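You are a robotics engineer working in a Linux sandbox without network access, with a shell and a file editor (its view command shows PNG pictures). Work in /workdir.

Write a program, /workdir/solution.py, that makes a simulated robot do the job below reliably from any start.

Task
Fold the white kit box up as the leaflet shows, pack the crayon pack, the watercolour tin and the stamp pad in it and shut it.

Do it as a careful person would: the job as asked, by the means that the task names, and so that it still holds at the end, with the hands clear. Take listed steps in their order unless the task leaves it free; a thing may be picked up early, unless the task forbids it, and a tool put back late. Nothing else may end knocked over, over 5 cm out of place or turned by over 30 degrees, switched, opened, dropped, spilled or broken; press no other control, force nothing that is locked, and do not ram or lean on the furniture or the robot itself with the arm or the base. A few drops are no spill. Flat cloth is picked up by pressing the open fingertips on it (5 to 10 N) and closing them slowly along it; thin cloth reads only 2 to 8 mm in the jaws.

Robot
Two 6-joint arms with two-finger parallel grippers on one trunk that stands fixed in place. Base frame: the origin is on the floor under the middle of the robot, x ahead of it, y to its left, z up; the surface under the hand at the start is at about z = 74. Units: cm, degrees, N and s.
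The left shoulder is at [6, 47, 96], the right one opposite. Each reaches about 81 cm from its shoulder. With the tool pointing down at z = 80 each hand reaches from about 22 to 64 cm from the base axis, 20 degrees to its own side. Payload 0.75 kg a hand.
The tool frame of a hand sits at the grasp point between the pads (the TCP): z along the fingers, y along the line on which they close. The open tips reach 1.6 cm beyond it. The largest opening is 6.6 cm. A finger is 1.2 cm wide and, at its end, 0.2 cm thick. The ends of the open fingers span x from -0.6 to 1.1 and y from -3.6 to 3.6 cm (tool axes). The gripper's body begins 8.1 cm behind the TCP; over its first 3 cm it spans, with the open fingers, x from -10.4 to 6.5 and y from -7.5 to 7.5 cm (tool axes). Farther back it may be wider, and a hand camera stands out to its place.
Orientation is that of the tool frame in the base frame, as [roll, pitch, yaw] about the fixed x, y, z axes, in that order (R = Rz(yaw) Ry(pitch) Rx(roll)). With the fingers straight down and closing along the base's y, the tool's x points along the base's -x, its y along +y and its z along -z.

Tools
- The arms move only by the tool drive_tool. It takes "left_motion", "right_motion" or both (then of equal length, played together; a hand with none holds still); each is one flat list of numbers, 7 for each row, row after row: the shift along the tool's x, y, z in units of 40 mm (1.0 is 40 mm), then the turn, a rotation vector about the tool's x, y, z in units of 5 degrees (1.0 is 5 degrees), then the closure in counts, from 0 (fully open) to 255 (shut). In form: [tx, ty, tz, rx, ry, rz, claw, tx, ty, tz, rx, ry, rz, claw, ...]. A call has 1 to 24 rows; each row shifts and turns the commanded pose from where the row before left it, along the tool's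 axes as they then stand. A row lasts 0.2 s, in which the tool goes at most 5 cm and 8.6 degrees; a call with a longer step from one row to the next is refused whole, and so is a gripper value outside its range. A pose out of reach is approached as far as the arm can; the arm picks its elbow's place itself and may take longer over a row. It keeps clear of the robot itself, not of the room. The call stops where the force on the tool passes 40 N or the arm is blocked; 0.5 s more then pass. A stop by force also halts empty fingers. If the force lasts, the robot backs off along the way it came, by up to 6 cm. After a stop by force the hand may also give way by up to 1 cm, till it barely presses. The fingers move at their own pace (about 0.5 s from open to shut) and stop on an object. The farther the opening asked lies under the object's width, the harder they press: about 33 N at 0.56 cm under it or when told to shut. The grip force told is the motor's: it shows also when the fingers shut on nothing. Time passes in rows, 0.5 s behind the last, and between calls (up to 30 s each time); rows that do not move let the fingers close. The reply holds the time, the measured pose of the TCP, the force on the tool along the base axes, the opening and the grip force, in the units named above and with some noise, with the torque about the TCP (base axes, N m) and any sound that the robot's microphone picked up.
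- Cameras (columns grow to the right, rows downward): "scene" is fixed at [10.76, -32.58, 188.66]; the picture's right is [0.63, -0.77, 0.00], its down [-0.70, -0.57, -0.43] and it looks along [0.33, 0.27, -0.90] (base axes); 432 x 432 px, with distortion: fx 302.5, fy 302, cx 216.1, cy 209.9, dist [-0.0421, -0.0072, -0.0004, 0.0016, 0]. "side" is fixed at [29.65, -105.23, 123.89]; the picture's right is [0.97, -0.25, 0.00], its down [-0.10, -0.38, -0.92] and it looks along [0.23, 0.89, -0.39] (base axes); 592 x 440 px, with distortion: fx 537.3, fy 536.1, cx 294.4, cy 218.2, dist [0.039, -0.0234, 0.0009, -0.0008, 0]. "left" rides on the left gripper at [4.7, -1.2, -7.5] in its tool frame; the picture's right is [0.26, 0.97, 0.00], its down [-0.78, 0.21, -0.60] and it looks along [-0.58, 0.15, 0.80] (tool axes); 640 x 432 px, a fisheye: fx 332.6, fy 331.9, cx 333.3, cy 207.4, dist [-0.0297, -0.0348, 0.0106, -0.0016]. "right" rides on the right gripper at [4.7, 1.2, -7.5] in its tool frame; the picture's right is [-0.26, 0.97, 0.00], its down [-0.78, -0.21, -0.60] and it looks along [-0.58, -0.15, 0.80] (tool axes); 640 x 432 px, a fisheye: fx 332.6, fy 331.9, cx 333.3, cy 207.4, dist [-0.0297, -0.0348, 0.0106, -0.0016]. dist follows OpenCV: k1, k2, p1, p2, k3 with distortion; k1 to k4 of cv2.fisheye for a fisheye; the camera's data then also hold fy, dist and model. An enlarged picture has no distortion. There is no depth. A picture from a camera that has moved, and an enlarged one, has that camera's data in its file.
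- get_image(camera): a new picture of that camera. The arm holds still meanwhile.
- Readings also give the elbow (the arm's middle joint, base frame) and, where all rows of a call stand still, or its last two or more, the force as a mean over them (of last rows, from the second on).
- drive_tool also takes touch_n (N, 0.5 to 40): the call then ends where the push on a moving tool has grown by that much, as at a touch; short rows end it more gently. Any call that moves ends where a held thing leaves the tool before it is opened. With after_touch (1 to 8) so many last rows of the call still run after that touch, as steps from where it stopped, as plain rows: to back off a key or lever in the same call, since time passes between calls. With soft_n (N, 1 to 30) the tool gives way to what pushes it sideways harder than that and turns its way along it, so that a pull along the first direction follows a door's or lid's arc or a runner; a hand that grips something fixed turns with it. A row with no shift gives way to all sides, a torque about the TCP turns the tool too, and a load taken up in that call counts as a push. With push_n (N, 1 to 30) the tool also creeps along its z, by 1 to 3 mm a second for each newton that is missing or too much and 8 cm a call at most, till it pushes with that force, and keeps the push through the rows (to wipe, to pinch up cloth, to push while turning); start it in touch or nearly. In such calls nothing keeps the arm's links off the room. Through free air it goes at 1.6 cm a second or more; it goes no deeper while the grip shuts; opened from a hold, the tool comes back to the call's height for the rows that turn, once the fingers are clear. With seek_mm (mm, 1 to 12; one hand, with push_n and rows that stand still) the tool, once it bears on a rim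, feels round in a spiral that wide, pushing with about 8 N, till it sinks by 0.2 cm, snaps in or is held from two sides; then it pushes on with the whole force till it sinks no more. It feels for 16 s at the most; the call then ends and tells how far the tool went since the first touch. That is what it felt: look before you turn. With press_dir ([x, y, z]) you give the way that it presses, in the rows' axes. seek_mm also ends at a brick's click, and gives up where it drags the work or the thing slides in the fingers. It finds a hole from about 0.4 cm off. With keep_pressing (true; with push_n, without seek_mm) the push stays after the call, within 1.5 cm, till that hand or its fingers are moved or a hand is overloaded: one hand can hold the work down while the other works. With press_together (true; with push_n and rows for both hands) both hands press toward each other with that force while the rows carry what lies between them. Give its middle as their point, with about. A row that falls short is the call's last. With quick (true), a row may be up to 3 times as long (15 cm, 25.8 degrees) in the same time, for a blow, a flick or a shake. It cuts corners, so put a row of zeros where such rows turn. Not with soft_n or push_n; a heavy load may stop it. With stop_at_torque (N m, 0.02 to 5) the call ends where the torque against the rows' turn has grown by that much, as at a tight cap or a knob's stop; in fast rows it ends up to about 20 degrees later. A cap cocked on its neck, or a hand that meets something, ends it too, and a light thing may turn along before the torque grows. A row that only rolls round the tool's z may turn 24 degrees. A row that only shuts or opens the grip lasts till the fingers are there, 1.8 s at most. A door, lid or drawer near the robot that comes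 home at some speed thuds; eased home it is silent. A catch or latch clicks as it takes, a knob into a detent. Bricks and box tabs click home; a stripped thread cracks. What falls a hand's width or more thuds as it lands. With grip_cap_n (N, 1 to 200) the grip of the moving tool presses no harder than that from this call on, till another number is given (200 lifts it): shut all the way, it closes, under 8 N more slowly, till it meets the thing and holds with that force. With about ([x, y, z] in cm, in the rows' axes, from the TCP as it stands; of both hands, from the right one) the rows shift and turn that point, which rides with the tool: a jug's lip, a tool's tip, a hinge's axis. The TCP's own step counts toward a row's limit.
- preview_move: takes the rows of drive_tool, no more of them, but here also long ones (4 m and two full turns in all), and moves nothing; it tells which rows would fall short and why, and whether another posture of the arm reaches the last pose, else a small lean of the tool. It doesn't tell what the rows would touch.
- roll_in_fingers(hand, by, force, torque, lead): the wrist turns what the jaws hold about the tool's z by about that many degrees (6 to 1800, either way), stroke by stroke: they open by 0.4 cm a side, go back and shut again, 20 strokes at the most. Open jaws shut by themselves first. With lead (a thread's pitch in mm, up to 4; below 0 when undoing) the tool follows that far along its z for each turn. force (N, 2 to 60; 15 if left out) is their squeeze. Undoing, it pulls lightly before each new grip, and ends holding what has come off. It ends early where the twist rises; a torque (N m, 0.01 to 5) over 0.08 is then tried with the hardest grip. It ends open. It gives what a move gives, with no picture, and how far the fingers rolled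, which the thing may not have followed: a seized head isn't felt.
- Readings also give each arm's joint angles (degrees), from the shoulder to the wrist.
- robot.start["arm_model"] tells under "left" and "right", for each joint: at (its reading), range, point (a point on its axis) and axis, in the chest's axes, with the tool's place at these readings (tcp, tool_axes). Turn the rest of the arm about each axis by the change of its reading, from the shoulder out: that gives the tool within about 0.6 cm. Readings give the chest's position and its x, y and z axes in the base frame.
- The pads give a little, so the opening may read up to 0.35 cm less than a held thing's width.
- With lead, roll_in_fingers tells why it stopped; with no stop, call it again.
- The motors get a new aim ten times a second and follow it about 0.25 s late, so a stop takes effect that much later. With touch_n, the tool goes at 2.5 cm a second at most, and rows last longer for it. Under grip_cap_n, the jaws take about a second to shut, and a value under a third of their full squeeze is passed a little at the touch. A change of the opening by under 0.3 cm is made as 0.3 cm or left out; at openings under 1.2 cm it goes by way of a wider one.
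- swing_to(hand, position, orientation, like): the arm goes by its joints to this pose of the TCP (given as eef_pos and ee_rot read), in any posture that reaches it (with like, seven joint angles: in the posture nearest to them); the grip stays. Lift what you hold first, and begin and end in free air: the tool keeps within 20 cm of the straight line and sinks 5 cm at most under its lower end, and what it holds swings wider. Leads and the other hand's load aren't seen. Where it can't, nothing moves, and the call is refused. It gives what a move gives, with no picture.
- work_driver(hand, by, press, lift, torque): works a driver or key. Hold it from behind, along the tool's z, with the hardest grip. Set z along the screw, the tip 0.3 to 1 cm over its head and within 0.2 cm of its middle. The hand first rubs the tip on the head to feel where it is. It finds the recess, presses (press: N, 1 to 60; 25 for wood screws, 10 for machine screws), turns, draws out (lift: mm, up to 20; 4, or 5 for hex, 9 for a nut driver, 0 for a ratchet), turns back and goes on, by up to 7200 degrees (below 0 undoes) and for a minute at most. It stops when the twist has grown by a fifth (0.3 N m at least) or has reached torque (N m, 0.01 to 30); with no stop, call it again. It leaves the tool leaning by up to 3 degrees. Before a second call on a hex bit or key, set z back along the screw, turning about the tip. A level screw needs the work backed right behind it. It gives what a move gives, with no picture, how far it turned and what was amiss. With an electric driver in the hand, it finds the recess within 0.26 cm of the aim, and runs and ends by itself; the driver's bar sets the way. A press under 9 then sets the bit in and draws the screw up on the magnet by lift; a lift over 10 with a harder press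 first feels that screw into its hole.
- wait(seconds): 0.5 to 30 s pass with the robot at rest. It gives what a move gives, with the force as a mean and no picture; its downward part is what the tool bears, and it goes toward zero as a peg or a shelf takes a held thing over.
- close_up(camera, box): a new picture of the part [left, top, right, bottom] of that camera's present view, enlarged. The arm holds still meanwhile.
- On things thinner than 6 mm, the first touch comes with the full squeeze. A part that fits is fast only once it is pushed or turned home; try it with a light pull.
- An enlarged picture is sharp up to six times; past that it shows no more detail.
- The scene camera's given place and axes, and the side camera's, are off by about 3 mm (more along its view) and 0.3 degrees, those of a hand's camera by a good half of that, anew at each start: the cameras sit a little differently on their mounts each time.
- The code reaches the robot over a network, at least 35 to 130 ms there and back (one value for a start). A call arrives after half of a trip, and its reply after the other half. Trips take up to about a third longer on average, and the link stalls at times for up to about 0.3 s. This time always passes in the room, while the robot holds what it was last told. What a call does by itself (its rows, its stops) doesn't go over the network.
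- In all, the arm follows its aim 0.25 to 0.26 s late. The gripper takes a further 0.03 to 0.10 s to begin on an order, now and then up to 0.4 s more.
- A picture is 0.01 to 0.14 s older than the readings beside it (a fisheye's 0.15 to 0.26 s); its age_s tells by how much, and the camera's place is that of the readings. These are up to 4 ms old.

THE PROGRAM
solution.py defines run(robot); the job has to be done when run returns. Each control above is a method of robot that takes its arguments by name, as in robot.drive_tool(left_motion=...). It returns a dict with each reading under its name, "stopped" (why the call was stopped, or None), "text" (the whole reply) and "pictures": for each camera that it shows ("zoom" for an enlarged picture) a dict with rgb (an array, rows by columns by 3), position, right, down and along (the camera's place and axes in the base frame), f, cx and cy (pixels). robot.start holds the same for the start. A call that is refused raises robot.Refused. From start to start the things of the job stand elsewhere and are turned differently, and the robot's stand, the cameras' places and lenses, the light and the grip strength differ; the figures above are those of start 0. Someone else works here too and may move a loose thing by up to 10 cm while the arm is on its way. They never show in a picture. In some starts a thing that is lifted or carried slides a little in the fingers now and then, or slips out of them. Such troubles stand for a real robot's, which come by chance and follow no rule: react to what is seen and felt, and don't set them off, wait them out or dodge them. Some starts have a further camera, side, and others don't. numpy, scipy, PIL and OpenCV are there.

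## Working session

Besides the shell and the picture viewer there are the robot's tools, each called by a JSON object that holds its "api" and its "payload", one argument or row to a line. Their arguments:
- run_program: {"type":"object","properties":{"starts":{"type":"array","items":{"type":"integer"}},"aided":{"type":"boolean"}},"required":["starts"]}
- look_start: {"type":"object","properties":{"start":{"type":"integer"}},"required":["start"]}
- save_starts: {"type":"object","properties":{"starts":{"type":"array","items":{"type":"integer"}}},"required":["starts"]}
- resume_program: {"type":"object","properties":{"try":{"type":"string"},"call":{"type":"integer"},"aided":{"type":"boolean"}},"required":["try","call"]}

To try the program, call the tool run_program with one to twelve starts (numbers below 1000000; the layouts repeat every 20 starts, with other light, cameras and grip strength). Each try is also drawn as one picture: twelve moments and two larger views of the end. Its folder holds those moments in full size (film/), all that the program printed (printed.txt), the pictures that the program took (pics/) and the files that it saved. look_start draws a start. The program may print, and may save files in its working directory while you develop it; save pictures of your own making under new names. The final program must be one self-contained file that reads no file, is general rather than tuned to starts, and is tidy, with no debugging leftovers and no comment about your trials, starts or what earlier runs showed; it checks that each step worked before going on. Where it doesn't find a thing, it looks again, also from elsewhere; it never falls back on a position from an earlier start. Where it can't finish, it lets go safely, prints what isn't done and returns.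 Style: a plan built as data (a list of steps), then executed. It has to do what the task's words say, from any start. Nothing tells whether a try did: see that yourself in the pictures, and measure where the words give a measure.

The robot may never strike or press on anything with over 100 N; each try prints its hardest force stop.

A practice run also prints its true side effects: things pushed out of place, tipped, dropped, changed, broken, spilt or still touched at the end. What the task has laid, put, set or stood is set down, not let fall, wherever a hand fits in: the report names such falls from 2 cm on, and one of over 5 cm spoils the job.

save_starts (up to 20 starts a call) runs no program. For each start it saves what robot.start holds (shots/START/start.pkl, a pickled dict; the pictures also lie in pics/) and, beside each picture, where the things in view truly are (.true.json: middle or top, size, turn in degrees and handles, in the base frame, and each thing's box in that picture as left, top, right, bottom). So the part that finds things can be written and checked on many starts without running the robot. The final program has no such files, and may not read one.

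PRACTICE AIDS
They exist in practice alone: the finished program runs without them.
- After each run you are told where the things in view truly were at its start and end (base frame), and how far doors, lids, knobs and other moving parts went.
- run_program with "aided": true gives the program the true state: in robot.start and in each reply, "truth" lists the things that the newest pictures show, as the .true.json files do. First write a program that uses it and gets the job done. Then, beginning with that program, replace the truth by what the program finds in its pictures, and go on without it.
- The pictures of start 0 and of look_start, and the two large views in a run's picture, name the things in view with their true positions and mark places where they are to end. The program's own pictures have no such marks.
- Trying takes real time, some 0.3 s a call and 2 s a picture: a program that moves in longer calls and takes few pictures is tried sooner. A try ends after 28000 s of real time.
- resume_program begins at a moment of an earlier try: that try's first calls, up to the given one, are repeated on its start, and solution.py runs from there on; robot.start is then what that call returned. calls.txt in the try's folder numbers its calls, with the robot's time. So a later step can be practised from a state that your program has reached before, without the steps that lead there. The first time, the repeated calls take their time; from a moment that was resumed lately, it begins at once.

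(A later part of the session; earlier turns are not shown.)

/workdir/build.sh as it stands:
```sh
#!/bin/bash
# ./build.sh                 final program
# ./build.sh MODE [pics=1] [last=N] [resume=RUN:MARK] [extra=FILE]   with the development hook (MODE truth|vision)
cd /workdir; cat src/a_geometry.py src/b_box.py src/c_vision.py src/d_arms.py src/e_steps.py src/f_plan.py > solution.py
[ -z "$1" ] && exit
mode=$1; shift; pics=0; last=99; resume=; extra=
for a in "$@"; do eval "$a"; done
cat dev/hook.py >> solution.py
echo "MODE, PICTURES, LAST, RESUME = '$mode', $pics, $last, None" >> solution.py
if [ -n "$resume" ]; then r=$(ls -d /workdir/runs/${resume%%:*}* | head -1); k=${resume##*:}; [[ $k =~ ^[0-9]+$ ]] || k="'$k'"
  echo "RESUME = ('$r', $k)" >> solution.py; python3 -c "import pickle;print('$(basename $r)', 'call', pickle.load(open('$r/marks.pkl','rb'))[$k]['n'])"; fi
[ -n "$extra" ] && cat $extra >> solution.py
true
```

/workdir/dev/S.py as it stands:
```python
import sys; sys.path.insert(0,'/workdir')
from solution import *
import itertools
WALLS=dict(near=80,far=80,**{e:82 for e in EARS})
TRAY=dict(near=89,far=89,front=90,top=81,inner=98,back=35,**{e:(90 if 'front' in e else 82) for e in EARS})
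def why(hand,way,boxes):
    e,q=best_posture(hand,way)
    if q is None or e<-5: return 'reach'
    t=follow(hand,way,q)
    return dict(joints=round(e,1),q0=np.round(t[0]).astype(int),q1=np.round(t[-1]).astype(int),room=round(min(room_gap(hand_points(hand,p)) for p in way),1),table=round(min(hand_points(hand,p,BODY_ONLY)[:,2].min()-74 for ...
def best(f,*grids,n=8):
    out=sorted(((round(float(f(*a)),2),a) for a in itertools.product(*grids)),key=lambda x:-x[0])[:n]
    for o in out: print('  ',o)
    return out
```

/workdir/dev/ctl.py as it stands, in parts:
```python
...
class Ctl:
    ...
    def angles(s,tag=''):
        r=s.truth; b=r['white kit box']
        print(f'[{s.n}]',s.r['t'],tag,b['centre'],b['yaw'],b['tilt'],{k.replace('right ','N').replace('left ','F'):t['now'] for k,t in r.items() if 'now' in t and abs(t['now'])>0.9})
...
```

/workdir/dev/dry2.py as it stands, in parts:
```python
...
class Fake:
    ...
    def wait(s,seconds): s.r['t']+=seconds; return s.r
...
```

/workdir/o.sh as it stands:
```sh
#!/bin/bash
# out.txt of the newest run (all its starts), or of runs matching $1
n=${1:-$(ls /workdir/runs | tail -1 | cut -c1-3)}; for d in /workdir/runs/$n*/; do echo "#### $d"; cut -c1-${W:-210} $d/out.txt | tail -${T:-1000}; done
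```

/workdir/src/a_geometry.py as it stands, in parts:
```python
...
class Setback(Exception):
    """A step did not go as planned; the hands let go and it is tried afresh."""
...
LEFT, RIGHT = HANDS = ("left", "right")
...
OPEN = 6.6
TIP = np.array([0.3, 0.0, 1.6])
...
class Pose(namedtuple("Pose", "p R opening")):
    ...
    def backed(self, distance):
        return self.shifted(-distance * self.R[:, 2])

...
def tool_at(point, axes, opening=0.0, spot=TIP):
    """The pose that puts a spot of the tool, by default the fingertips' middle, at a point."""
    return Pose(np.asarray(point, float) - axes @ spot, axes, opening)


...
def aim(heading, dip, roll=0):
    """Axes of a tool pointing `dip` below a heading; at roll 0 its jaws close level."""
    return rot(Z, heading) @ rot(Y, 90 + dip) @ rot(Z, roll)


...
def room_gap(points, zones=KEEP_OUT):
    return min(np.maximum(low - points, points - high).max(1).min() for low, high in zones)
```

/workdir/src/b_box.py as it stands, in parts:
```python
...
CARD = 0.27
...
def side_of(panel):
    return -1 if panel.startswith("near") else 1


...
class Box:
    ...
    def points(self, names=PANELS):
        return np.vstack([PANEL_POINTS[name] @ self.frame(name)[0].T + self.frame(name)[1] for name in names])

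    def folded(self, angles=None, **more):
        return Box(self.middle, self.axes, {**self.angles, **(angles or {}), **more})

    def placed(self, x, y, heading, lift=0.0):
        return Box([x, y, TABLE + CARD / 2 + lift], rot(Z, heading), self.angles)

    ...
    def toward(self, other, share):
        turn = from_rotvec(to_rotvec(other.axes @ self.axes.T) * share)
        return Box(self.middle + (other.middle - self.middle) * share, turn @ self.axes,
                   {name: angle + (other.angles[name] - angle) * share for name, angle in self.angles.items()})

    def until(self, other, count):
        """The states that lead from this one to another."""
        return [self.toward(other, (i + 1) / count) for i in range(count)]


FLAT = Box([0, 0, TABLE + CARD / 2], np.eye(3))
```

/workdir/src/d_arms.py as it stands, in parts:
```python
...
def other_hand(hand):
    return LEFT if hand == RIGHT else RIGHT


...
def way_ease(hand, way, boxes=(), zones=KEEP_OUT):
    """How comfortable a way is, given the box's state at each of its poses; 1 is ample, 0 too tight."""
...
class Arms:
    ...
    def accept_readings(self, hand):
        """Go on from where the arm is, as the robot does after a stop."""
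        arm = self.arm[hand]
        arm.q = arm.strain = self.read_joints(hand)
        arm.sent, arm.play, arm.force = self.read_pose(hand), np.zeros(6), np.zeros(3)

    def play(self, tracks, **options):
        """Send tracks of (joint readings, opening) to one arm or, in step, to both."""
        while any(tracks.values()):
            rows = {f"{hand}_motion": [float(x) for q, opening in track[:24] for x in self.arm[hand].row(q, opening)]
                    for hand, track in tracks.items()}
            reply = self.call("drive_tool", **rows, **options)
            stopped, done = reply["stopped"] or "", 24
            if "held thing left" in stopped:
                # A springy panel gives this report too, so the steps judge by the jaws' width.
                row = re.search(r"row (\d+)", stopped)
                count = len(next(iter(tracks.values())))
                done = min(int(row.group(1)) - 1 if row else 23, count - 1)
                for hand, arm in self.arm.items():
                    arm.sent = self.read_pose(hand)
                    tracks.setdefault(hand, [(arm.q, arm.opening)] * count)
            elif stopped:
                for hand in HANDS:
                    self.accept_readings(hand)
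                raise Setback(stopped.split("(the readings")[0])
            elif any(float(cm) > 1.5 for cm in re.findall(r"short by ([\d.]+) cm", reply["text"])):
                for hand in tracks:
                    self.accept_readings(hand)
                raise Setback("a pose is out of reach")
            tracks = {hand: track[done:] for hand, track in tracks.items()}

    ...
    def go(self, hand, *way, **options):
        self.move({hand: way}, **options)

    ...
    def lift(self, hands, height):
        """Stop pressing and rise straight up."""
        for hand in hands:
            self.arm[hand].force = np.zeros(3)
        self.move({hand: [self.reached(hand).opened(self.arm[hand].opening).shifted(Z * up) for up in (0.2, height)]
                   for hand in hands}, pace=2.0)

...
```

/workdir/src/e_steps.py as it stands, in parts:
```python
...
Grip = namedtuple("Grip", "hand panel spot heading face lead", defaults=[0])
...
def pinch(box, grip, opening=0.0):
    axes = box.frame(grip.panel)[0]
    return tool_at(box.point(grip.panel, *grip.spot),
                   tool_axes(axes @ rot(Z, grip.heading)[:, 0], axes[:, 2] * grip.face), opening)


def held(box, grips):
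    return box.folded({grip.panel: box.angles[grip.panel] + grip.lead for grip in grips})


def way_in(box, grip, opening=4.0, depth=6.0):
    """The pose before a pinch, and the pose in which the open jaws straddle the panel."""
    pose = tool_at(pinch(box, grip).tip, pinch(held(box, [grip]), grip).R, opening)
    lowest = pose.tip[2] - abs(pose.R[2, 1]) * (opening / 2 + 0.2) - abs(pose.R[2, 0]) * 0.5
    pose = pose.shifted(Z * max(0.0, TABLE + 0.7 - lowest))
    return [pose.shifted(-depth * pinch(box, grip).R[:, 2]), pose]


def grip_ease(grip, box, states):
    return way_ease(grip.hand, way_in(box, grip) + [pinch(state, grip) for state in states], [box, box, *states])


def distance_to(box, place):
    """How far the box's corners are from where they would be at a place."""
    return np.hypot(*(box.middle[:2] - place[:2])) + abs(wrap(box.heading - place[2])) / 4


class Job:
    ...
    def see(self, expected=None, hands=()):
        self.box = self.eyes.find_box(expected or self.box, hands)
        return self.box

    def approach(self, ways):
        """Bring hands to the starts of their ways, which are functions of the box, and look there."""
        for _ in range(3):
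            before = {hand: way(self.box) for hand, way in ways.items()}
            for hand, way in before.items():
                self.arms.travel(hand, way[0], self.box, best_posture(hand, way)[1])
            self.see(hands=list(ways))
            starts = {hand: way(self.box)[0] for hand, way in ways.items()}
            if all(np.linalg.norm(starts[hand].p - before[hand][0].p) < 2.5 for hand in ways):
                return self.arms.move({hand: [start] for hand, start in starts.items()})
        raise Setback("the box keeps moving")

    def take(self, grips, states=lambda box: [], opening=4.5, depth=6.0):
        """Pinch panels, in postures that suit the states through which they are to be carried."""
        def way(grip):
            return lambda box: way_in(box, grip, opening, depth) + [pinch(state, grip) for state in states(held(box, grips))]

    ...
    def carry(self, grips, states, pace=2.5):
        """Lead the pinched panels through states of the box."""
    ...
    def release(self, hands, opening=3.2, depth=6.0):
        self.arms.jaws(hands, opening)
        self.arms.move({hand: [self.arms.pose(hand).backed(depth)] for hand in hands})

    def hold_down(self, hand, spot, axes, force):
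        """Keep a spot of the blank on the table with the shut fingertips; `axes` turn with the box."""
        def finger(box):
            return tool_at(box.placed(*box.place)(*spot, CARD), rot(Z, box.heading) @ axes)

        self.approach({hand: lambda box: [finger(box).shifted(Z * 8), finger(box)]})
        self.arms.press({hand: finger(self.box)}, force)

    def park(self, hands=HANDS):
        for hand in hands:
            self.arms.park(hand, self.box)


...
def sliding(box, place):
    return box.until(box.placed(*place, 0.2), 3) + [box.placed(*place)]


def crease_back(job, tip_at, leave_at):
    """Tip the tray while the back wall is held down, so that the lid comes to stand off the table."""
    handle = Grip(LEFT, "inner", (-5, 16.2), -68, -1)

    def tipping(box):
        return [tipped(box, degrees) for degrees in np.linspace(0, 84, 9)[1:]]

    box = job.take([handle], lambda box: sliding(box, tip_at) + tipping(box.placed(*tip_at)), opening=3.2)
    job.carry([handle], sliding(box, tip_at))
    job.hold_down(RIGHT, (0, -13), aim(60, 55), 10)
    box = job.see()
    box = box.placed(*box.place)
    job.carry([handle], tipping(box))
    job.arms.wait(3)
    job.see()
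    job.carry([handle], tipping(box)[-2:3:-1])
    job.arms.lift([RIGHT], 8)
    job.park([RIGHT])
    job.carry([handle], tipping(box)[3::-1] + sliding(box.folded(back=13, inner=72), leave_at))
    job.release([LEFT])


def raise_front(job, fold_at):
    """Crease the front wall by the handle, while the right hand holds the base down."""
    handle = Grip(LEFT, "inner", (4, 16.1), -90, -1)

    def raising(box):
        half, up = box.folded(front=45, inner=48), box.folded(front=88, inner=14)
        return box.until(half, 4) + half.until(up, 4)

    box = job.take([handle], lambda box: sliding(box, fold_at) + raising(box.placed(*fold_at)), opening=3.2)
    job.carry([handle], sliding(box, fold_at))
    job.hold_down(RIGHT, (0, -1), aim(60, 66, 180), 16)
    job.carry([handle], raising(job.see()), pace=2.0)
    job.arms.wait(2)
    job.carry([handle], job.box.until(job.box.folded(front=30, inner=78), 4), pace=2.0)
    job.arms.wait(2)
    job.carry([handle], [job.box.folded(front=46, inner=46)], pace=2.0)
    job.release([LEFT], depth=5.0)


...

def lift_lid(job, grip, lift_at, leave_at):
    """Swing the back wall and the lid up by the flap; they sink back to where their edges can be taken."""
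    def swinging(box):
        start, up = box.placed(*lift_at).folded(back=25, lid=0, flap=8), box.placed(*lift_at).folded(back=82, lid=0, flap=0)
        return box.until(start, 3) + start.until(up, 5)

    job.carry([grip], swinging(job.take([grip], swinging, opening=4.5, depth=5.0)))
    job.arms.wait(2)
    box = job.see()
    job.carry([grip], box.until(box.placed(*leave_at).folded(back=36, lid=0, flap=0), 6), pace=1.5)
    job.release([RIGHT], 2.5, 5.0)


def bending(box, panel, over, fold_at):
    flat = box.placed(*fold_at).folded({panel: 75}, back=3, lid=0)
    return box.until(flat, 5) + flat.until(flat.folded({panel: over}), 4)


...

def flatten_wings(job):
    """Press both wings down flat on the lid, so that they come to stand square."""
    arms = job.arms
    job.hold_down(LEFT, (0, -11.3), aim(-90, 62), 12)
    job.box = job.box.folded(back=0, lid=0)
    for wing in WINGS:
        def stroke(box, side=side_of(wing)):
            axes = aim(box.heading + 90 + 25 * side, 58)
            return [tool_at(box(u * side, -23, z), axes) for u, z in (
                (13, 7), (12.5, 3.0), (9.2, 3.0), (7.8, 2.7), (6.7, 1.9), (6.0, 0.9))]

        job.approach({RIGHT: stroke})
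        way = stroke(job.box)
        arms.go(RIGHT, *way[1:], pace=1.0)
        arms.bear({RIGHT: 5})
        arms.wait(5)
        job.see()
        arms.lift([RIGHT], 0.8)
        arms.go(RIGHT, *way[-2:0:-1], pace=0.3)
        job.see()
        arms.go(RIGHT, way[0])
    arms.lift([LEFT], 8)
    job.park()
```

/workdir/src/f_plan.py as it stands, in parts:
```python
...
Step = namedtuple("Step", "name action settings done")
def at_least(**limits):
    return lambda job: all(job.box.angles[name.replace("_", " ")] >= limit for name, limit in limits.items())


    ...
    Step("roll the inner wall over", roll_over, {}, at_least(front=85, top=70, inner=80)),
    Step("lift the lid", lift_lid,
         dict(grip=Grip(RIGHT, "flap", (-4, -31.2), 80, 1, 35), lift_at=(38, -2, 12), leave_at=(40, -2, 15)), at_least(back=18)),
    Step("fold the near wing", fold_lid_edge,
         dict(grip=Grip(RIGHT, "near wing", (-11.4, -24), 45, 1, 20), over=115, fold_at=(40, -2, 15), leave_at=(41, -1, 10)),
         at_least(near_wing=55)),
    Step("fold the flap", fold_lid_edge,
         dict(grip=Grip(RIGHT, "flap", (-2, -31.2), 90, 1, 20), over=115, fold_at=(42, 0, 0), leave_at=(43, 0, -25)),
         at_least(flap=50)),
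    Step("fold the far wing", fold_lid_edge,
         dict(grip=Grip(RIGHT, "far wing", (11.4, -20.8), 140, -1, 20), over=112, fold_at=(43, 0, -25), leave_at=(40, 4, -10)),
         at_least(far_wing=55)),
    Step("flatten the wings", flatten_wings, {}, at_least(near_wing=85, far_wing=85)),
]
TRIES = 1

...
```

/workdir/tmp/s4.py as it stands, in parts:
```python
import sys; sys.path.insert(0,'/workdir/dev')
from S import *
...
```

```bash
cd /workdir; python3 - <<'E'
p='src/e_steps.py'; s=open(p).read()
a=s.index('        def stroke(box, side=side_of(wing)):'); b=s.index('        job.approach({RIGHT: stroke})')
s=s[:a]+'''        def strokes(turn, dip, roll, side=side_of(wing)):
            return lambda box: [tool_at(box(u * side, -22.5, z), aim(box.heading + 90 + turn * side, dip, roll)) for u, z in (
                (13, 7), (12.5, 3.0), (9.2, 3.0), (7.8, 2.7), (6.7, 1.9), (6.0, 0.9))]

        stroke = job.easiest(RIGHT, itertools.starmap(strokes, itertools.product((25, 10, -5), (58, 70), (0, 180))))
'''+s[b:]
s=s.replace('''    def approach(self, ways):''','''    def easiest(self, hand, ways):
        """Of ways that are functions of the box, the first that is comfortable, else the least tight."""
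        return max(ways, key=lambda way: min(1.0, way_ease(hand, way(self.box), itertools.repeat(self.box))))

    def approach(self, ways):''')
open(p,'w').write(s)
E
./build.sh truth resume=070_start4:8 pics=1; time python3 dev/dry2.py 4 | tail -8
```

```text
070_start4 call 378
== fold the far wing
  CLOSE ['travel', 'approach'] {'right ease': np.float64(-0.2)}
   -> [40.   4.  74.1] th -10 up [0. 0.] front=90 top=78 inner=101 back=36 flap=69 near=89 NFE=90 NBE=69 NW=69 far=90 FFE=90 FBE=81 FW=67 587
== flatten the wings
  CLOSE ['travel', 'approach'] {'right ease': np.float64(-0.1)}
   -> [40.   4.  74.1] th -10 up [0. 0.] front=90 top=78 inner=101 flap=69 near=89 NFE=90 NBE=69 NW=69 far=90 FFE=90 FBE=81 FW=67 664
END [40.   4.  74.1] th -10 up [0. 0.] front=90 top=78 inner=101 flap=69 near=89 NFE=90 NBE=69 NW=69 far=90 FFE=90 FBE=81 FW=67 real 2

real	0m1.994s
user	0m2.128s
sys	0m0.048s
```

{"api": "resume_program", "payload": {
  "try": "070_start4",
  "call": 378,
  "aided": true
}}

```text
start 4: the program ran to its end; ended at 520 s after 25 calls; force stops 0; side effects: none; picture: runs/071_start4/film.png
truly, at the start (base frame, cm): white kit box middle [39.1, -1.5, 74.1], turned -159.0 degrees; crayon pack middle [36.7, 34.2, 75.4], turned -100.0 degrees; white kit box inside top [39.1, -1.6, 74.3], turned -159.0 degrees; watercolour tin middle [45.7, 32.1, 75.4], turned -105.0 degrees; stamp pad middle [54.6, 29.9, 75.5], turned -99.0 degrees; white kit box right front ear middle [24.0, 4.3, 74.1], turned to -0.0 degrees (shut 90.0, open 0.0); white kit box right side middle [27.8, -5.8, 74.1], turned to 0.0 degrees (shut 90.0, open 0.0); white kit box front wall middle [35.2, 8.6, 74.1], turned to -0.0 degrees (shut 90.0, open 0.0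); white kit box wall top middle [34.2, 11.4, 74.1], turned to -0.0 degrees (shut 90.0, open 0.0); white kit box inner wall middle [33.1, 14.2, 74.1], turned to -0.0 degrees (shut 90.0, open 0.0); white kit box right back ear middle [31.6, -15.8, 74.1], turned to 0.0 degrees (shut 90.0, open 0.0); white kit box back wall middle [42.9, -11.6, 74.1], turned to -0.0 degrees (shut 90.0, open 0.0); white kit box left front ear middle [46.5, 12.9, 74.1], turned to -0.0 degrees (shut 90.0, open 0.0); white kit box left side middle [50.3, 2.8, 74.1], turned to 0.0 degrees (shut 90.0, open 0.0); goods board middle [45.7, 32.1, 74.3], turned -103.0 degrees; white kit box left back ear middle [54.2, -7.2, 74.1], turned to 0.0 degrees (shut 90.0, open 0.0)
truly, at the end (base frame, cm): white kit box middle [36.3, -0.3, 74.1], turned -161.0 degrees; crayon pack middle [36.7, 34.2, 75.4], turned -100.0 degrees; white kit box inside top [36.3, -0.5, 74.3], turned -161.0 degrees; watercolour tin middle [45.7, 32.1, 75.4], turned -105.0 degrees; stamp pad middle [54.6, 29.9, 75.5], turned -99.0 degrees; white kit box lid flap middle [46.2, -29.2, 78.4], turned to 15.8 degrees (shut 90.0, open 0.0); white kit box lid middle [43.1, -20.1, 76.3], turned to -0.9 degrees (shut 90.0, open 0.0); white kit box right lid wing middle [32.8, -24.0, 76.3], turned to 0.5 degrees (shut 90.0, open 0.0); white kit box left lid wing middle [53.6, -16.9, 76.3], turned to 0.3 degrees (shut 90.0, open 0.0); goods board middle [45.7, 32.1, 74.3], turned -103.0 degrees; white kit box back wall middle [39.8, -10.5, 74.6], turned to 9.9 degrees (shut 90.0, open 0.0); white kit box right back ear middle [32.8, -10.8, 76.9], turned to 70.7 degrees (shut 90.0, open 0.0); white kit box wall top middle [33.7,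 7.1, 79.5], turned to 78.5 degrees (shut 90.0, open 0.0); white kit box left front ear middle [39.9, 9.2, 76.9], turned to 89.9 degrees (shut 90.0, open 0.0); white kit box front wall middle [33.6, 7.4, 76.8], turned to 89.6 degrees (shut 90.0, open 0.0); white kit box inner wall middle [33.8, 6.7, 77.0], turned to 100.6 degrees (shut 90.0, open 0.0)
truly, parts that move: white kit box right front ear turns from 90 (shut) to 0 (open) degrees: -0 at the start, -2.6 to 142.8 on the way, 89.9 at the end; white kit box right side turns from 90 (shut) to 0 (open) degrees: 0 at the start, -1.3 to 136.2 on the way, 88.5 at the end; white kit box front wall turns from 90 (shut) to 0 (open) degrees: -0 at the start, -2.2 to 93.7 on the way, 89.6 at the end; white kit box wall top turns from 90 (shut) to 0 (open) degrees: -0 at the start, -2.8 to 80.2 on the way, 78.5 at the end; white kit box inner wall turns from 90 (shut) to 0 (open) degrees: -0 at the start, -0 to 135.2 on the way, 100.6 at the end; white kit box right back ear turns from 90 (shut) to 0 (open) degrees: 0 at the start, -2.3 to 140.7 on the way, 70.7 at the end; white kit box back wall turns from 90 (shut) to 0 (open) degrees: -0 at the start, -2.1 to 85.6 on the way, 9.9 at the end; white kit box left front ear turns from 90 (shut) to 0 (open) degrees: -0 at the start, -1.3 to 142.9 on the way, 89.9 at the end
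```

```bash
cd /workdir; ./o.sh
```

```text
#### /workdir/runs/071_start4/
== mark 8 call 378 t 0
== lift the lid
[382] 498s approach: [33.   0.8 74.2] th 11 up [0. 0.] front=90 top=78 inner=101 back=7 lid=-2 near=89 NFE=90 NBE=69 far=90 FFE=90 FBE=81
[386] 500s approach: [33.   0.8 74.2] th 11 up [0. 0.] 
[393] 505s take: [31.7  0.8 75.5] th 14 up [3. 6.] back=10 lid=1 flap=34 | R [ -3.6 -30.4   5.6] e[ 0.4 -0.1  0.3] F[4 0 1] w0.19
[398] 512s lift_lid: [38.4  9.2 78.1] th 11 up [  4. -24.] lid=10 flap=39 | R [ -4.7 -28.6   8.6] e[-0. -0.  0.] F[-5 -4 -4] w0.19
[403] 520s carry_out: [36.3 -0.3 74.2] th 19 up [0. 0.] lid=-1 flap=16
NOT DONE lift the lid
END [36.3 -0.3 74.2] th 19 up [0. 0.] front=90 top=78 inner=101 back=10 flap=16 near=89 NFE=90 NBE=71 far=90 FFE=90 FBE=81 real 45
```

```bash
cd /workdir
cat > tmp/s6.py <<'E'
import sys; sys.path.insert(0,'/workdir/dev')
from S import *
def ev(g,b,st,show):
    if show: print('     ',why(RIGHT,way_in(b,g)+[pinch(s,g) for s in st],[b,b]+st))
    return min(grip_ease(g,b,st),min(room_gap(s.points()) for s in [b]+st[::2])/1.5)
def edge(k,spot,h,face,lead,done,p0,p1,p2,show=False):
    b=FLAT.folded(TRAY,back=8,lid=-2).folded(dict.fromkeys(done,62)).placed(*p0); g=Grip(RIGHT,k,spot,h,face,lead)
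    st=bending(held(b,[g]),k,110,p1)[::2]; e=st[-1].folded({k:66}); st+=[e]+e.until(e.placed(*p2).folded(back=10),2)
    return ev(g,b,st,show)
print('far')
for e,a in best(edge,('far wing',),[(11.4,-24),(11.4,-21)],(170,155,140),(1,-1),(35,45),(('flap',),),[(43,0,-25),(42,2,-30)],[(43,0,-25)],[(40,0,5),(40,-2,12)],n=6)[:2]: edge(*a,show=True)
print('near')
for e,a in best(edge,('near wing',),[(-11.4,-24),(-11.4,-21)],(15,30,45),(1,-1),(35,45),(('flap','far wing'),),[(40,0,5),(40,-2,12),(42,0,12)],[(40,-2,15),(42,2,15)],[(41,4,5)],n=8)[:2]: edge(*a,show=True)
E
time python3 tmp/s6.py
```

```text
far
   (0.26, ('far wing', (11.4, -24), 140, -1, 45, ('flap',), (43, 0, -25), (43, 0, -25), (40, 0, 5)))
   (0.26, ('far wing', (11.4, -24), 140, -1, 45, ('flap',), (42, 2, -30), (43, 0, -25), (40, 0, 5)))
   (0.26, ('far wing', (11.4, -21), 140, 1, 35, ('flap',), (43, 0, -25), (43, 0, -25), (40, 0, 5)))
   (0.26, ('far wing', (11.4, -21), 140, 1, 35, ('flap',), (42, 2, -30), (43, 0, -25), (40, 0, 5)))
   (0.26, ('far wing', (11.4, -21), 140, 1, 45, ('flap',), (43, 0, -25), (43, 0, -25), (40, 0, 5)))
   (0.26, ('far wing', (11.4, -21), 140, 1, 45, ('flap',), (42, 2, -30), (43, 0, -25), (40, 0, 5)))
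      {'joints': np.float64(1.0), 'q0': array([ -2,  45,  95,  52,  73, 101]), 'q1': array([ 15,  55,  59,  34,  83, 101]), 'room': np.float64(0.4), 'table': np.float64(1.2), 'box': np.float64(0.8)}
      {'joints': np.float64(1.0), 'q0': array([  0,  40, 109,  59,  65,  97]), 'q1': array([ 15,  55,  59,  34,  83, 101]), 'room': np.float64(0.4), 'table': np.float64(1.2), 'box': np.float64(0.8)}
near
   (0.62, ('near wing', (-11.4, -24), 45, 1, 45, ('flap', 'far wing'), (40, -2, 12), (40, -2, 15), (41, 4, 5)))
   (0.62, ('near wing', (-11.4, -24), 45, 1, 45, ('flap', 'far wing'), (40, -2, 12), (42, 2, 15), (41, 4, 5)))
   (0.62, ('near wing', (-11.4, -24), 45, 1, 45, ('flap', 'far wing'), (42, 0, 12), (40, -2, 15), (41, 4, 5)))
   (0.62, ('near wing', (-11.4, -24), 45, 1, 45, ('flap', 'far wing'), (42, 0, 12), (42, 2, 15), (41, 4, 5)))
   (0.62, ('near wing', (-11.4, -24), 45, -1, 45, ('flap', 'far wing'), (40, -2, 12), (40, -2, 15), (41, 4, 5)))
   (0.62, ('near wing', (-11.4, -24), 45, -1, 45, ('flap', 'far wing'), (40, -2, 12), (42, 2, 15), (41, 4, 5)))
   (0.62, ('near wing', (-11.4, -24), 45, -1, 45, ('flap', 'far wing'), (42, 0, 12), (40, -2, 15), (41, 4, 5)))
   (0.62, ('near wing', (-11.4, -24), 45, -1, 45, ('flap', 'far wing'), (42, 0, 12), (42, 2, 15), (41, 4, 5)))
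      {'joints': np.float64(1.2), 'q0': array([ -6,  30, 156, 113,  57, -65]), 'q1': array([ 31,  17, 141, 115,  26,  -5]), 'room': np.float64(2.4), 'table': np.float64(0.7), 'box': np.float64(0.6)}
      {'joints': np.float64(1.2), 'q0': array([ -6,  30, 156, 113,  57, -65]), 'q1': array([ 31,  17, 141, 115,  26,  -5]), 'room': np.float64(2.4), 'table': np.float64(0.7), 'box': np.float64(0.6)}
real	0m3.240s
user	0m3.032s
sys	0m0.141s
```

```bash
cd /workdir
python3 - <<'E'
p='src/e_steps.py'; s=open(p).read()
a=s.index('def lift_lid('); b=s.index('def flatten_wings(')
s=s[:a]+'''def raise_lid(job, hold_at, leave_at):
    """Swing the lid up by its flap while the back wall is held; it sinks back to where its edges can be taken."""
    grip = Grip(RIGHT, "flap", (-2, -31.2), 85, 1, 35)

    def swinging(box):
        return [box.placed(*box.place).folded(back=1, lid=lid, flap=max(5, 40 - lid)) for lid in range(15, 86, 14)]

    box = job.take([grip], lambda box: sliding(box, hold_at) + swinging(box.placed(*hold_at)), depth=5.0)
    job.carry([grip], sliding(box, hold_at))
    job.hold_down(LEFT, (0, -11, CARD), aim(-90, 47), 14)
    job.carry([grip], swinging(job.see()))
    job.arms.wait(3)
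    box = job.see()
    job.carry([grip], box.until(box.folded(lid=32), 4))
    job.arms.lift([LEFT], 9)
    job.park([LEFT])
    job.carry([grip], sliding(job.see().folded(back=10, lid=30, flap=15), leave_at))
    job.release([RIGHT], 2.5, 5.0)


def bending(box, panel, over, fold_at, leave_at):
    """States in which an edge of the lid is overbent against the table, and those that lead on from there."""
    flat = box.placed(*fold_at).folded({panel: 70}, back=2, lid=1)
    bent, eased = flat.folded({panel: over}), flat.folded({panel: 0.6 * over})
    return (box.until(flat, 5) + flat.until(bent, 4),
            bent.until(eased, 4) + eased.until(eased.placed(*leave_at).folded(back=10, lid=20), 5))


def fold_lid_edge(job, grip, **fold):
    box = job.take([grip], lambda box: sum(bending(box, grip.panel, **fold), []), depth=5.0)
    over, back = bending(box, grip.panel, **fold)
    job.carry([grip], over)
    job.arms.wait(3)
    job.see()
    job.carry([grip], back, pace=2.0)
    job.release([RIGHT], 2.5, 5.0)


'''+s[b:]
s=s.replace("job.hold_down(LEFT, (0, -11.3), aim(-90, 62), 12)","job.hold_down(LEFT, (0, -11.3, CARD), aim(-90, 55), 12)")
s=s.replace("job.hold_down(RIGHT, (0, -13), aim","job.hold_down(RIGHT, (0, -13, CARD), aim").replace("job.hold_down(RIGHT, (0, -1), aim","job.hold_down(RIGHT, (0, -1, CARD), aim")
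s=s.replace("box.placed(*box.place)(*spot, CARD), rot","box.placed(*box.place)(*spot), rot")
s=s.replace('''def crease_back(job''','''def handles(box):
    """The pinches by which the box can be moved as it now stands."""
    if box.angles["inner"] > 35 and box.angles["front"] < 20:
        yield from (Grip(LEFT, "inner", (u, 16.1), skew - 90, -1) for u in (0, -5, 5) for skew in (0, 22, -22))
    for wall, skew, hand, face in itertools.product(("near", "far"), (0, 25, -25), HANDS, (1, -1)):
        if box.angles[wall] > 60:
            yield Grip(hand, wall, (12.6 * side_of(wall), 0), 90 + 90 * side_of(wall) + skew, face)


def bring(job, place):
    """Slide the box to a place, in as many goes as the arms' reach makes necessary."""
    for _ in range(5):
        box = job.box
        if distance_to(box, place) < 3.0:
            return
        for share in (1.0, 0.6, 0.35):
            stop = box.toward(box.placed(*place), share).place
            ease, grip = max(((min(1.0, grip_ease(grip, box, sliding(box, stop))), grip) for grip in handles(box)),
                             key=lambda option: option[0])
            if ease > 0.5:
                break
        job.park([other_hand(grip.hand)])
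        job.carry([grip], sliding(job.take([grip], lambda box: sliding(box, stop), opening=3.2), stop))
        job.release([grip.hand])
        job.park([grip.hand])
        job.see()
    raise Setback("the box cannot be brought to its place")


def crease_back(job''')
s+='''

def shut_lid(job):
    """The left hand holds the front ridge and guides the flap; the right one raises the back wall and tilts the lid in."""
    arms = job.arms

    def fork(box, v, z, dip, opening=0.0, roll=90):
        axes = aim(box.heading + 90, dip, roll)
        return tool_at(box(0, v, z), axes, opening, TIP - Y * np.sign(axes[2, 1]) * opening / 2)

    def pushes(roll):
        return lambda box: [fork(box, *stage, roll=roll) for stage in (
            (-34, 4.5, 33), (-25.5, 3.2, 33), (-21, 9.5, 8), (-14.8, 10, 22), (-12.4, 3.4, 32), (-10.2, 3.8, 30),
            (-8.4, 4.1, 30), (-8.4, 4.1, 30, 3), (-8.4, 4.1, 32, OPEN), *((-8.4, 4.1, dip, OPEN) for dip in (42, 50, 56, 62, 68, 73)))]

    job.hold_down(LEFT, (0, 7.4, 5.9), aim(-90, 45), 12)
    push = job.easiest(RIGHT, [pushes(90), pushes(-90)])
    job.approach({RIGHT: push})
    for pose in push(job.box)[1:]:
        arms.go(RIGHT, pose, pace=1.2)
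        job.see()
    arms.lift([LEFT], 0.5)
    arms.go(LEFT, arms.pose(LEFT).backed(5))
    job.see()
    job.hold_down(LEFT, (0, 5.5, 5.7), aim(-90, 45), 10)
    arms.wait(2)
    job.see()
    arms.lift([RIGHT], 8)
    job.see()
    arms.lift([LEFT], 8)
    job.see()
    arms.wait(10)
    job.park()
'''
open(p,'w').write(s)
p='src/f_plan.py'; s=open(p).read()
a=s.index('    Step("lift the lid"'); b=s.index('    Step("fold the near wing"')
s=s[:a]+'''    Step("raise the lid", raise_lid, dict(hold_at=(40, 1, 5), leave_at=(40, -2, 15)), at_least(lid=12)),
'''+s[b:]
s=s.replace("45, 1, 20)","45, 1, 10)").replace("90, 1, 20)","90, 1)").replace("140, -1, 20)","140, -1, 10)")
s=s.replace("at_least(near_wing=85, far_wing=85)),\n","at_least(near_wing=85, far_wing=85)),\n    Step(\"shut the lid\", shut_lid, {}, at_least(back=75, lid=75)),\n")
open(p,'w').write(s)
E
./build.sh truth resume=070_start4:8 pics=1; time python3 dev/dry2.py 4 | cut -c1-180
```

```text
070_start4 call 378
== raise the lid
   -> [40.  -2.  74.1] th 15 up [0. 0.] front=90 top=78 inner=101 back=10 lid=30 flap=15 near=89 NFE=90 NBE=69 far=90 FFE=90 FBE=81 531
== fold the near wing
   -> [41.  -1.  74.1] th 10 up [0. 0.] front=90 top=78 inner=101 back=10 lid=20 flap=15 near=89 NFE=90 NBE=69 NW=69 far=90 FFE=90 FBE=81 558
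== fold the flap
   -> [43.   0.  74.1] th -25 up [0. 0.] front=90 top=78 inner=101 back=10 lid=20 flap=69 near=89 NFE=90 NBE=69 NW=69 far=90 FFE=90 FBE=81 580
== fold the far wing
   -> [40.   4.  74.1] th -10 up [0. 0.] front=90 top=78 inner=101 back=10 lid=20 flap=69 near=89 NFE=90 NBE=69 NW=69 far=90 FFE=90 FBE=81 FW=67 607
== flatten the wings
   -> [40.   4.  74.1] th -10 up [0. 0.] front=90 top=78 inner=101 flap=69 near=89 NFE=90 NBE=69 NW=69 far=90 FFE=90 FBE=81 FW=67 680
== shut the lid
  CLOSE ['lift', 'shut_lid'] {'right ease': np.float64(-0.0)}
   -> [40.   4.  74.1] th -10 up [0. 0.] front=90 top=78 inner=101 flap=69 near=89 NFE=90 NBE=69 NW=69 far=90 FFE=90 FBE=81 FW=67 757
END [40.   4.  74.1] th -10 up [0. 0.] front=90 top=78 inner=101 flap=69 near=89 NFE=90 NBE=69 NW=69 far=90 FFE=90 FBE=81 FW=67 real 3

real	0m3.244s
user	0m3.083s
sys	0m0.177s
```

```bash
cd /workdir; sed -i 's/at_least(near_wing=85, far_wing=85)/at_least(near_wing=76, far_wing=76)/' src/f_plan.py; ./build.sh truth resume=070_start4:8 pics=1
```

```text
070_start4 call 378
```

{"api": "resume_program", "payload": {
  "try": "070_start4",
  "call": 378,
  "aided": true
}}

```text
start 4: the program ran to its end; ended at 732 s after 185 calls; force stops 0; side effects: none; picture: runs/072_start4/film.png
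truly, at the start (base frame, cm): white kit box middle [39.1, -1.5, 74.1], turned -159.0 degrees; crayon pack middle [36.7, 34.2, 75.4], turned -100.0 degrees; white kit box inside top [39.1, -1.6, 74.3], turned -159.0 degrees; watercolour tin middle [45.7, 32.1, 75.4], turned -105.0 degrees; stamp pad middle [54.6, 29.9, 75.5], turned -99.0 degrees; white kit box right front ear middle [24.0, 4.3, 74.1], turned to -0.0 degrees (shut 90.0, open 0.0); white kit box right side middle [27.8, -5.8, 74.1], turned to 0.0 degrees (shut 90.0, open 0.0); white kit box front wall middle [35.2, 8.6, 74.1], turned to -0.0 degrees (shut 90.0, open 0.0); white kit box wall top middle [34.2, 11.4, 74.1], turned to -0.0 degrees (shut 90.0, open 0.0); white kit box inner wall middle [33.1, 14.2, 74.1], turned to -0.0 degrees (shut 90.0, open 0.0); white kit box right back ear middle [31.6, -15.8, 74.1], turned to 0.0 degrees (shut 90.0, open 0.0); white kit box back wall middle [42.9, -11.6, 74.1], turned to -0.0 degrees (shut 90.0, open 0.0); white kit box left front ear middle [46.5, 12.9, 74.1], turned to -0.0 degrees (shut 90.0, open 0.0); white kit box left side middle [50.3, 2.8, 74.1], turned to 0.0 degrees (shut 90.0, open 0.0); goods board middle [45.7, 32.1, 74.3], turned -103.0 degrees; white kit box left back ear middle [54.2, -7.2, 74.1], turned to 0.0 degrees (shut 90.0, open 0.0)
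truly, at the end (base frame, cm): white kit box middle [42.2, 2.8, 74.1], turned 169.0 degrees; crayon pack middle [36.7, 34.2, 75.4], turned -100.0 degrees; white kit box inside top [42.2, 2.7, 74.3], turned 169.0 degrees; watercolour tin middle [45.7, 32.1, 75.4], turned -105.0 degrees; stamp pad middle [54.6, 29.9, 75.5], turned -99.0 degrees; white kit box lid flap middle [37.3, -23.9, 83.9], turned to 63.6 degrees (shut 90.0, open 0.0); white kit box right lid wing middle [29.0, -14.8, 80.2], turned to 66.4 degrees (shut 90.0, open 0.0); goods board middle [45.7, 32.1, 74.3], turned -103.0 degrees; white kit box lid middle [38.5, -17.1, 78.4], turned to 15.7 degrees (shut 90.0, open 0.0); white kit box right front ear middle [37.2, 11.7, 76.9], turned to 89.9 degrees (shut 90.0, open 0.0); white kit box wall top middle [43.7, 10.5, 79.5], turned to 78.4 degrees (shut 90.0, open 0.0); white kit box left lid wing middle [48.4, -18.5, 80.1], turned to 60.0 degrees (shut 90.0, open 0.0); white kit box front wall middle [43.7, 10.9, 76.8], turned to 89.6 degrees (shut 90.0, open 0.0); white kit box inner wall middle [43.6, 10.2, 77.0], turned to 100.7 degrees (shut 90.0, open 0.0); white kit box right side middle [32.9, 4.6, 76.8], turned to 88.6 degrees (shut 90.0, open 0.0); white kit box left front ear middle [50.1, 9.3, 76.9], turned to 89.8 degrees (shut 90.0, open 0.0)
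truly, parts that move: white kit box right front ear turns from 90 (shut) to 0 (open) degrees: -0 at the start, -0 to 89.9 on the way, 89.9 at the end; white kit box right side turns from 90 (shut) to 0 (open) degrees: 0 at the start, 0 to 88.6 on the way, 88.6 at the end; white kit box front wall turns from 90 (shut) to 0 (open) degrees: -0 at the start, -0 to 89.6 on the way, 89.6 at the end; white kit box wall top turns from 90 (shut) to 0 (open) degrees: -0 at the start, -0 to 78.5 on the way, 78.4 at the end; white kit box inner wall turns from 90 (shut) to 0 (open) degrees: -0 at the start, -0 to 100.7 on the way, 100.7 at the end; white kit box right back ear turns from 90 (shut) to 0 (open) degrees: 0 at the start, 0 to 69.1 on the way, 69.1 at the end; white kit box back wall turns from 90 (shut) to 0 (open) degrees: -0 at the start, -0 to 10.2 on the way, 10 at the end; white kit box left front ear turns from 90 (shut) to 0 (open) degrees: -0 at the start, -0 to 89.8 on the way, 89.8 at the end
```

```bash
cd /workdir; ./o.sh
```

```text
#### /workdir/runs/072_start4/
== mark 8 call 378 t 0
== raise the lid
[382] 497s approach: [33.   0.8 74.2] th 11 up [0. 0.] front=90 top=78 inner=101 back=7 lid=-2 near=89 NFE=90 NBE=69 far=90 FFE=90 FBE=81
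[386] 499s approach: [33.   0.8 74.2] th 11 up [0. 0.] 
[393] 505s take: [31.8  1.  75.7] th 13 up [3. 7.] back=10 lid=2 flap=35 | R [ -1.6 -30.5   5.9] e[ 0.3 -0.1  0.3] F[ 5 -2  0] w0.19
[400] 513s approach: [40.4  0.9 74.4] th 5 up [1. 0.]  | R [ -1.7 -30.4   6. ] e[0.3 0.  0.2] F[-3  0  1] w0.19
[409] 519s raise_lid: [40.5  0.7 75.5] th 5 up [0. 9.] lid=15 flap=32 | L [  0.1 -10.8   1. ] e[ 0.2 -0.  -0. ] F[ 3 -1 19] w0.0 | R [ -1.7 -28.9   9.7] e[0.4 0.1 0.2] F[-3  1 -1] w0.19
[415] 527s raise_lid: [40.5  0.7 75.5] th 5 up [ 0. 10.] lid=87 flap=7 | L [  0.2 -10.7   1. ] e[ 0.3 -0.   0. ] F[ 2  0 20] w0.0 | R [ -2.7 -11.1  18.4] e[-0.9  0.4 -0.6] F[-14  -7  -1] w0.19
[423] 540s raise_lid: [39.   1.2 75.5] th 6 up [ 0. 10.] lid=30 | R [ -1.5 -27.3  12.9] e[ 0.  -0.2 -0.2] F[0 0 2] w0.19
[428] 545s carry_out: [40.8 -1.6 74.1] th 14 up [-0. -0.] lid=32 flap=17
== mark 9 call 428 t 545
== fold the near wing
[433] 555s approach: [40.8 -1.6 74.1] th 14 up [-0. -0.] 
[441] 561s take: [41.2 -1.  74.7] th 12 up [-2.  1.] lid=35 | R [-11.  -21.7   8.1] e[0.4 0.2 0.6] F[-1 -2 -1] w0.19
[446] 571s fold_lid_edge: [38.9 -4.5 80. ] th 16 up [-0. 30.] lid=22 NW=117 | R [ -7.1 -20.5   8.3] e[ 0.3  0.1 -0.1] F[-4  2  3] w0.19
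[451] 578s carry_out: [40.5  0.1 74.1] th 11 up [ 0. -0.] lid=28 NW=64
== mark 10 call 451 t 578
== fold the flap
[456] 586s approach: [40.5  0.1 74.1] th 11 up [ 0. -0.] 
[463] 590s take: [39.4  0.  74.8] th 14 up [2. 2.] lid=30 flap=20 | R [ -2.  -26.1  12.8] e[-0.1  0.2 -0.3] F[1 1 2] w0.19
[468] 598s fold_lid_edge: [41.7 -0.1 79. ] th 3 up [ 3. 23.] lid=18 flap=113 | R [ -3.1 -25.7   8.9] e[ 0.1  0.1 -0.1] F[-4 -4  5] w0.19
[473] 605s carry_out: [43.1  0.3 74.1] th -25 up [-0. -0.] lid=26 flap=64 | R [ -2.6 -25.9  15. ] e[0.1 0.1 0.1] F[ 0  1 -4] w2.48
== mark 11 call 473 t 605
== fold the far wing
[478] 613s approach: [43.1  0.3 74.1] th -25 up [ 0. -0.] 
[485] 618s take: [42.7  0.1 75.2] th -24 up [2. 5.] back=8 lid=33 FW=12 | R [ 11.6 -18.2   6.3] e[0.3 0.3 0.2] F[-1  0  0] w0.19
[491] 629s fold_lid_edge: [39.2  1.2 78.7] th -19 up [ 4. 20.] lid=13 FW=107 | R [  9.3 -20.2   5.3] e[0.1 0.5 0.3] F[1 2 3] w0.19
[497] 637s carry_out: [42.3  3.4 74.1] th -14 up [-0. -0.] lid=27 FW=61 | R [ 11.1 -19.4  10.4] e[ 0.2 -0.  -0.3] F[-1  1 -4] w2.48
== mark 12 call 497 t 637
== flatten the wings
[503] 644s approach: [42.3  3.4 74.1] th -14 up [-0. -0.]  | R [ 11.3 -19.4  10.8] e[ 0.4 -0.   0.1] F[ 1  2 -3] w2.48
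[513] 659s approach: [42.2  3.2 75.6] th -14 up [ 0. 10.]  | L [  0.  -11.3   1.1] e[ 0.  -0.2  0. ] F[10 -6 17] w0.0 | R [-13.2 -20.9   9.4] e[-0.2  0.1 -0. ] F[1 2 3] w0.0
[518] 661s approach: [42.2  3.3 75.6] th -14 up [ 0. 10.]  | L [  0.  -11.3   1.1] e[ 0.  -0.2  0. ] F[10 -4 17] w0.0 | R [-12.9 -22.5   6.9] e[ 0.1  0.  -0.1] F[1 1 3] w0.0
  [520] TXT right hand out of reach, approached as far as the arm can: row 4 (row 4: the arm would meet the robot's body; short by 0.4 cm and 0.0 degrees)
[526] 671s flatten_wings: [42.2  3.3 75.6] th -14 up [-0. 10.] lid=18 NW=66 | L [  0.  -11.4   1.1] e[ 0.  -0.2  0. ] F[ 8 -3 18] w0.0 | R [-12.7 -22.2   7.3] e[-6.7 -0.3  3.3] F[ 1  1 -6] w0.0
  [529] TXT right hand out of reach, approached as far as the arm can: row 20 (row 20: the arm would meet the robot's body; short by 0.3 cm and 0.0 degrees)
  [530] TXT right hand out of reach, approached as far as the arm can: row 2 (row 2: the arm would meet the robot's body; short by 0.4 cm and 0.0 degrees)
[533] 684s flatten_wings: [42.2  3.3 75.6] th -14 up [-0. 10.]  | L [  0.  -11.3   1.1] e[-0.  -0.2  0. ] F[ 6 -1 17] w0.0
[539] 690s approach: [42.2  3.3 75.6] th -14 up [-0. 10.]  | L [  0.  -11.3   1.1] e[-0.  -0.2  0. ] F[ 7 -3 17] w0.0 | R [  8.9 -22.6  10.1] e[-4.1 -0.1  3.1] F[0 1 2] w0.0
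[547] 702s flatten_wings: [42.2  3.3 75.6] th -14 up [-0. 10.] lid=13 | L [  0.  -11.3   1.1] e[-0.  -0.2  0. ] F[ 5 -1 18] w0.0 | R [  1.5 -22.2   6.7] e[-4.5 -0.2  2.9] F[ 3  2 -5] w0.0
[554] 715s flatten_wings: [42.2  3.3 75.6] th -14 up [-0. 10.]  | L [  0.  -11.3   1.1] e[-0.  -0.2 -0. ] F[ 4 -1 17] w0.0 | R [  8.4 -22.4   6. ] e[-4.1  0.1  3. ] F[-6 -4  2] w0.0
[563] 731s carry_out: [42.2  2.8 74.2] th -11 up [-0.  0.] lid=16
NOT DONE flatten the wings
END [42.2  2.8 74.2] th -11 up [-0.  0.] front=90 top=78 inner=101 back=10 lid=16 flap=64 near=89 NFE=90 NBE=69 NW=66 far=89 FFE=90 FBE=81 FW=60 real 355
```

```bash
cd /workdir
python3 - <<'E'
p='src/d_arms.py'; s=open(p).read()
a=s.index('            elif any(float(cm) > 1.5'); b=s.index('            tracks = {hand: track[done:]')
s=s[:a]+'''            elif "out of reach" in reply["text"]:
                for hand in tracks:
                    self.accept_readings(hand)
                raise Setback("a pose is out of reach")
'''+s[b:]
open(p,'w').write(s)
p='src/e_steps.py'; s=open(p).read()
s=s.replace("(13, 7), (12.5, 3.0), (9.2, 3.0), (7.8, 2.7), (6.7, 1.9), (6.0, 0.9))]","(13, 10), (12.6, 6.3), (9.0, 6.0), (7.9, 4.0), (7.4, 2.7), (6.7, 1.9), (6.0, 0.9))]")
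s=s.replace('''    arms = job.arms
    job.hold_down(LEFT, (0, -11.3''','''    arms = job.arms
    bring(job, (42, 5, 3))
    job.hold_down(LEFT, (0, -11.3''')
s=s.replace("    job.box = job.box.folded(back=0, lid=0)\n","")
s=s.replace("tool_at(box(u * side, -22.5, z), aim(","tool_at(box.placed(*box.place)(u * side, -22, z), aim(")
s=s.replace("arms.go(RIGHT, *way[-2:0:-1], pace=0.3)","arms.go(RIGHT, *way[-2:0:-1], pace=0.4)")
open(p,'w').write(s)
E
./build.sh truth resume=072_start4:12 pics=1; time python3 dev/dry2.py 4 | cut -c1-180
```

```text
072_start4 call 497
== flatten the wings
  CLOSE ['travel', 'approach'] {'right room': np.float64(-0.1)}
  CLOSE ['approach', 'flatten_wings'] {'right room': np.float64(-0.0)}
  CLOSE ['flatten_wings', '<lambda>'] {'right room': np.float64(-0.0)}
   -> [42.   5.  74.1] th 3 up [0. 0.] front=90 top=78 inner=101 back=10 lid=27 flap=64 near=89 NFE=90 NBE=69 NW=64 far=89 FFE=90 FBE=81 FW=61 728
== shut the lid
   -> [42.   5.  74.1] th 3 up [0. 0.] front=90 top=78 inner=101 back=10 lid=27 flap=64 near=89 NFE=90 NBE=69 NW=64 far=89 FFE=90 FBE=81 FW=61 790
END [42.   5.  74.1] th 3 up [0. 0.] front=90 top=78 inner=101 back=10 lid=27 flap=64 near=89 NFE=90 NBE=69 NW=64 far=89 FFE=90 FBE=81 FW=61 real 2

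real	0m2.327s
user	0m2.037s
sys	0m0.191s
```

```bash
cd /workdir; head -3 runs/072_start4/calls.txt | cut -c1-150; grep -n "^ *497\b" runs/072_start4/calls.txt | cut -c1-150; tail -1 runs/072_start4/calls.txt | cut -c1-150
```

```text
1 1.4 s swing_to
2 3.9 s swing_to
3 4.3 s close_up
497:497 637.4 s get_image
563 731.6 s close_up
```

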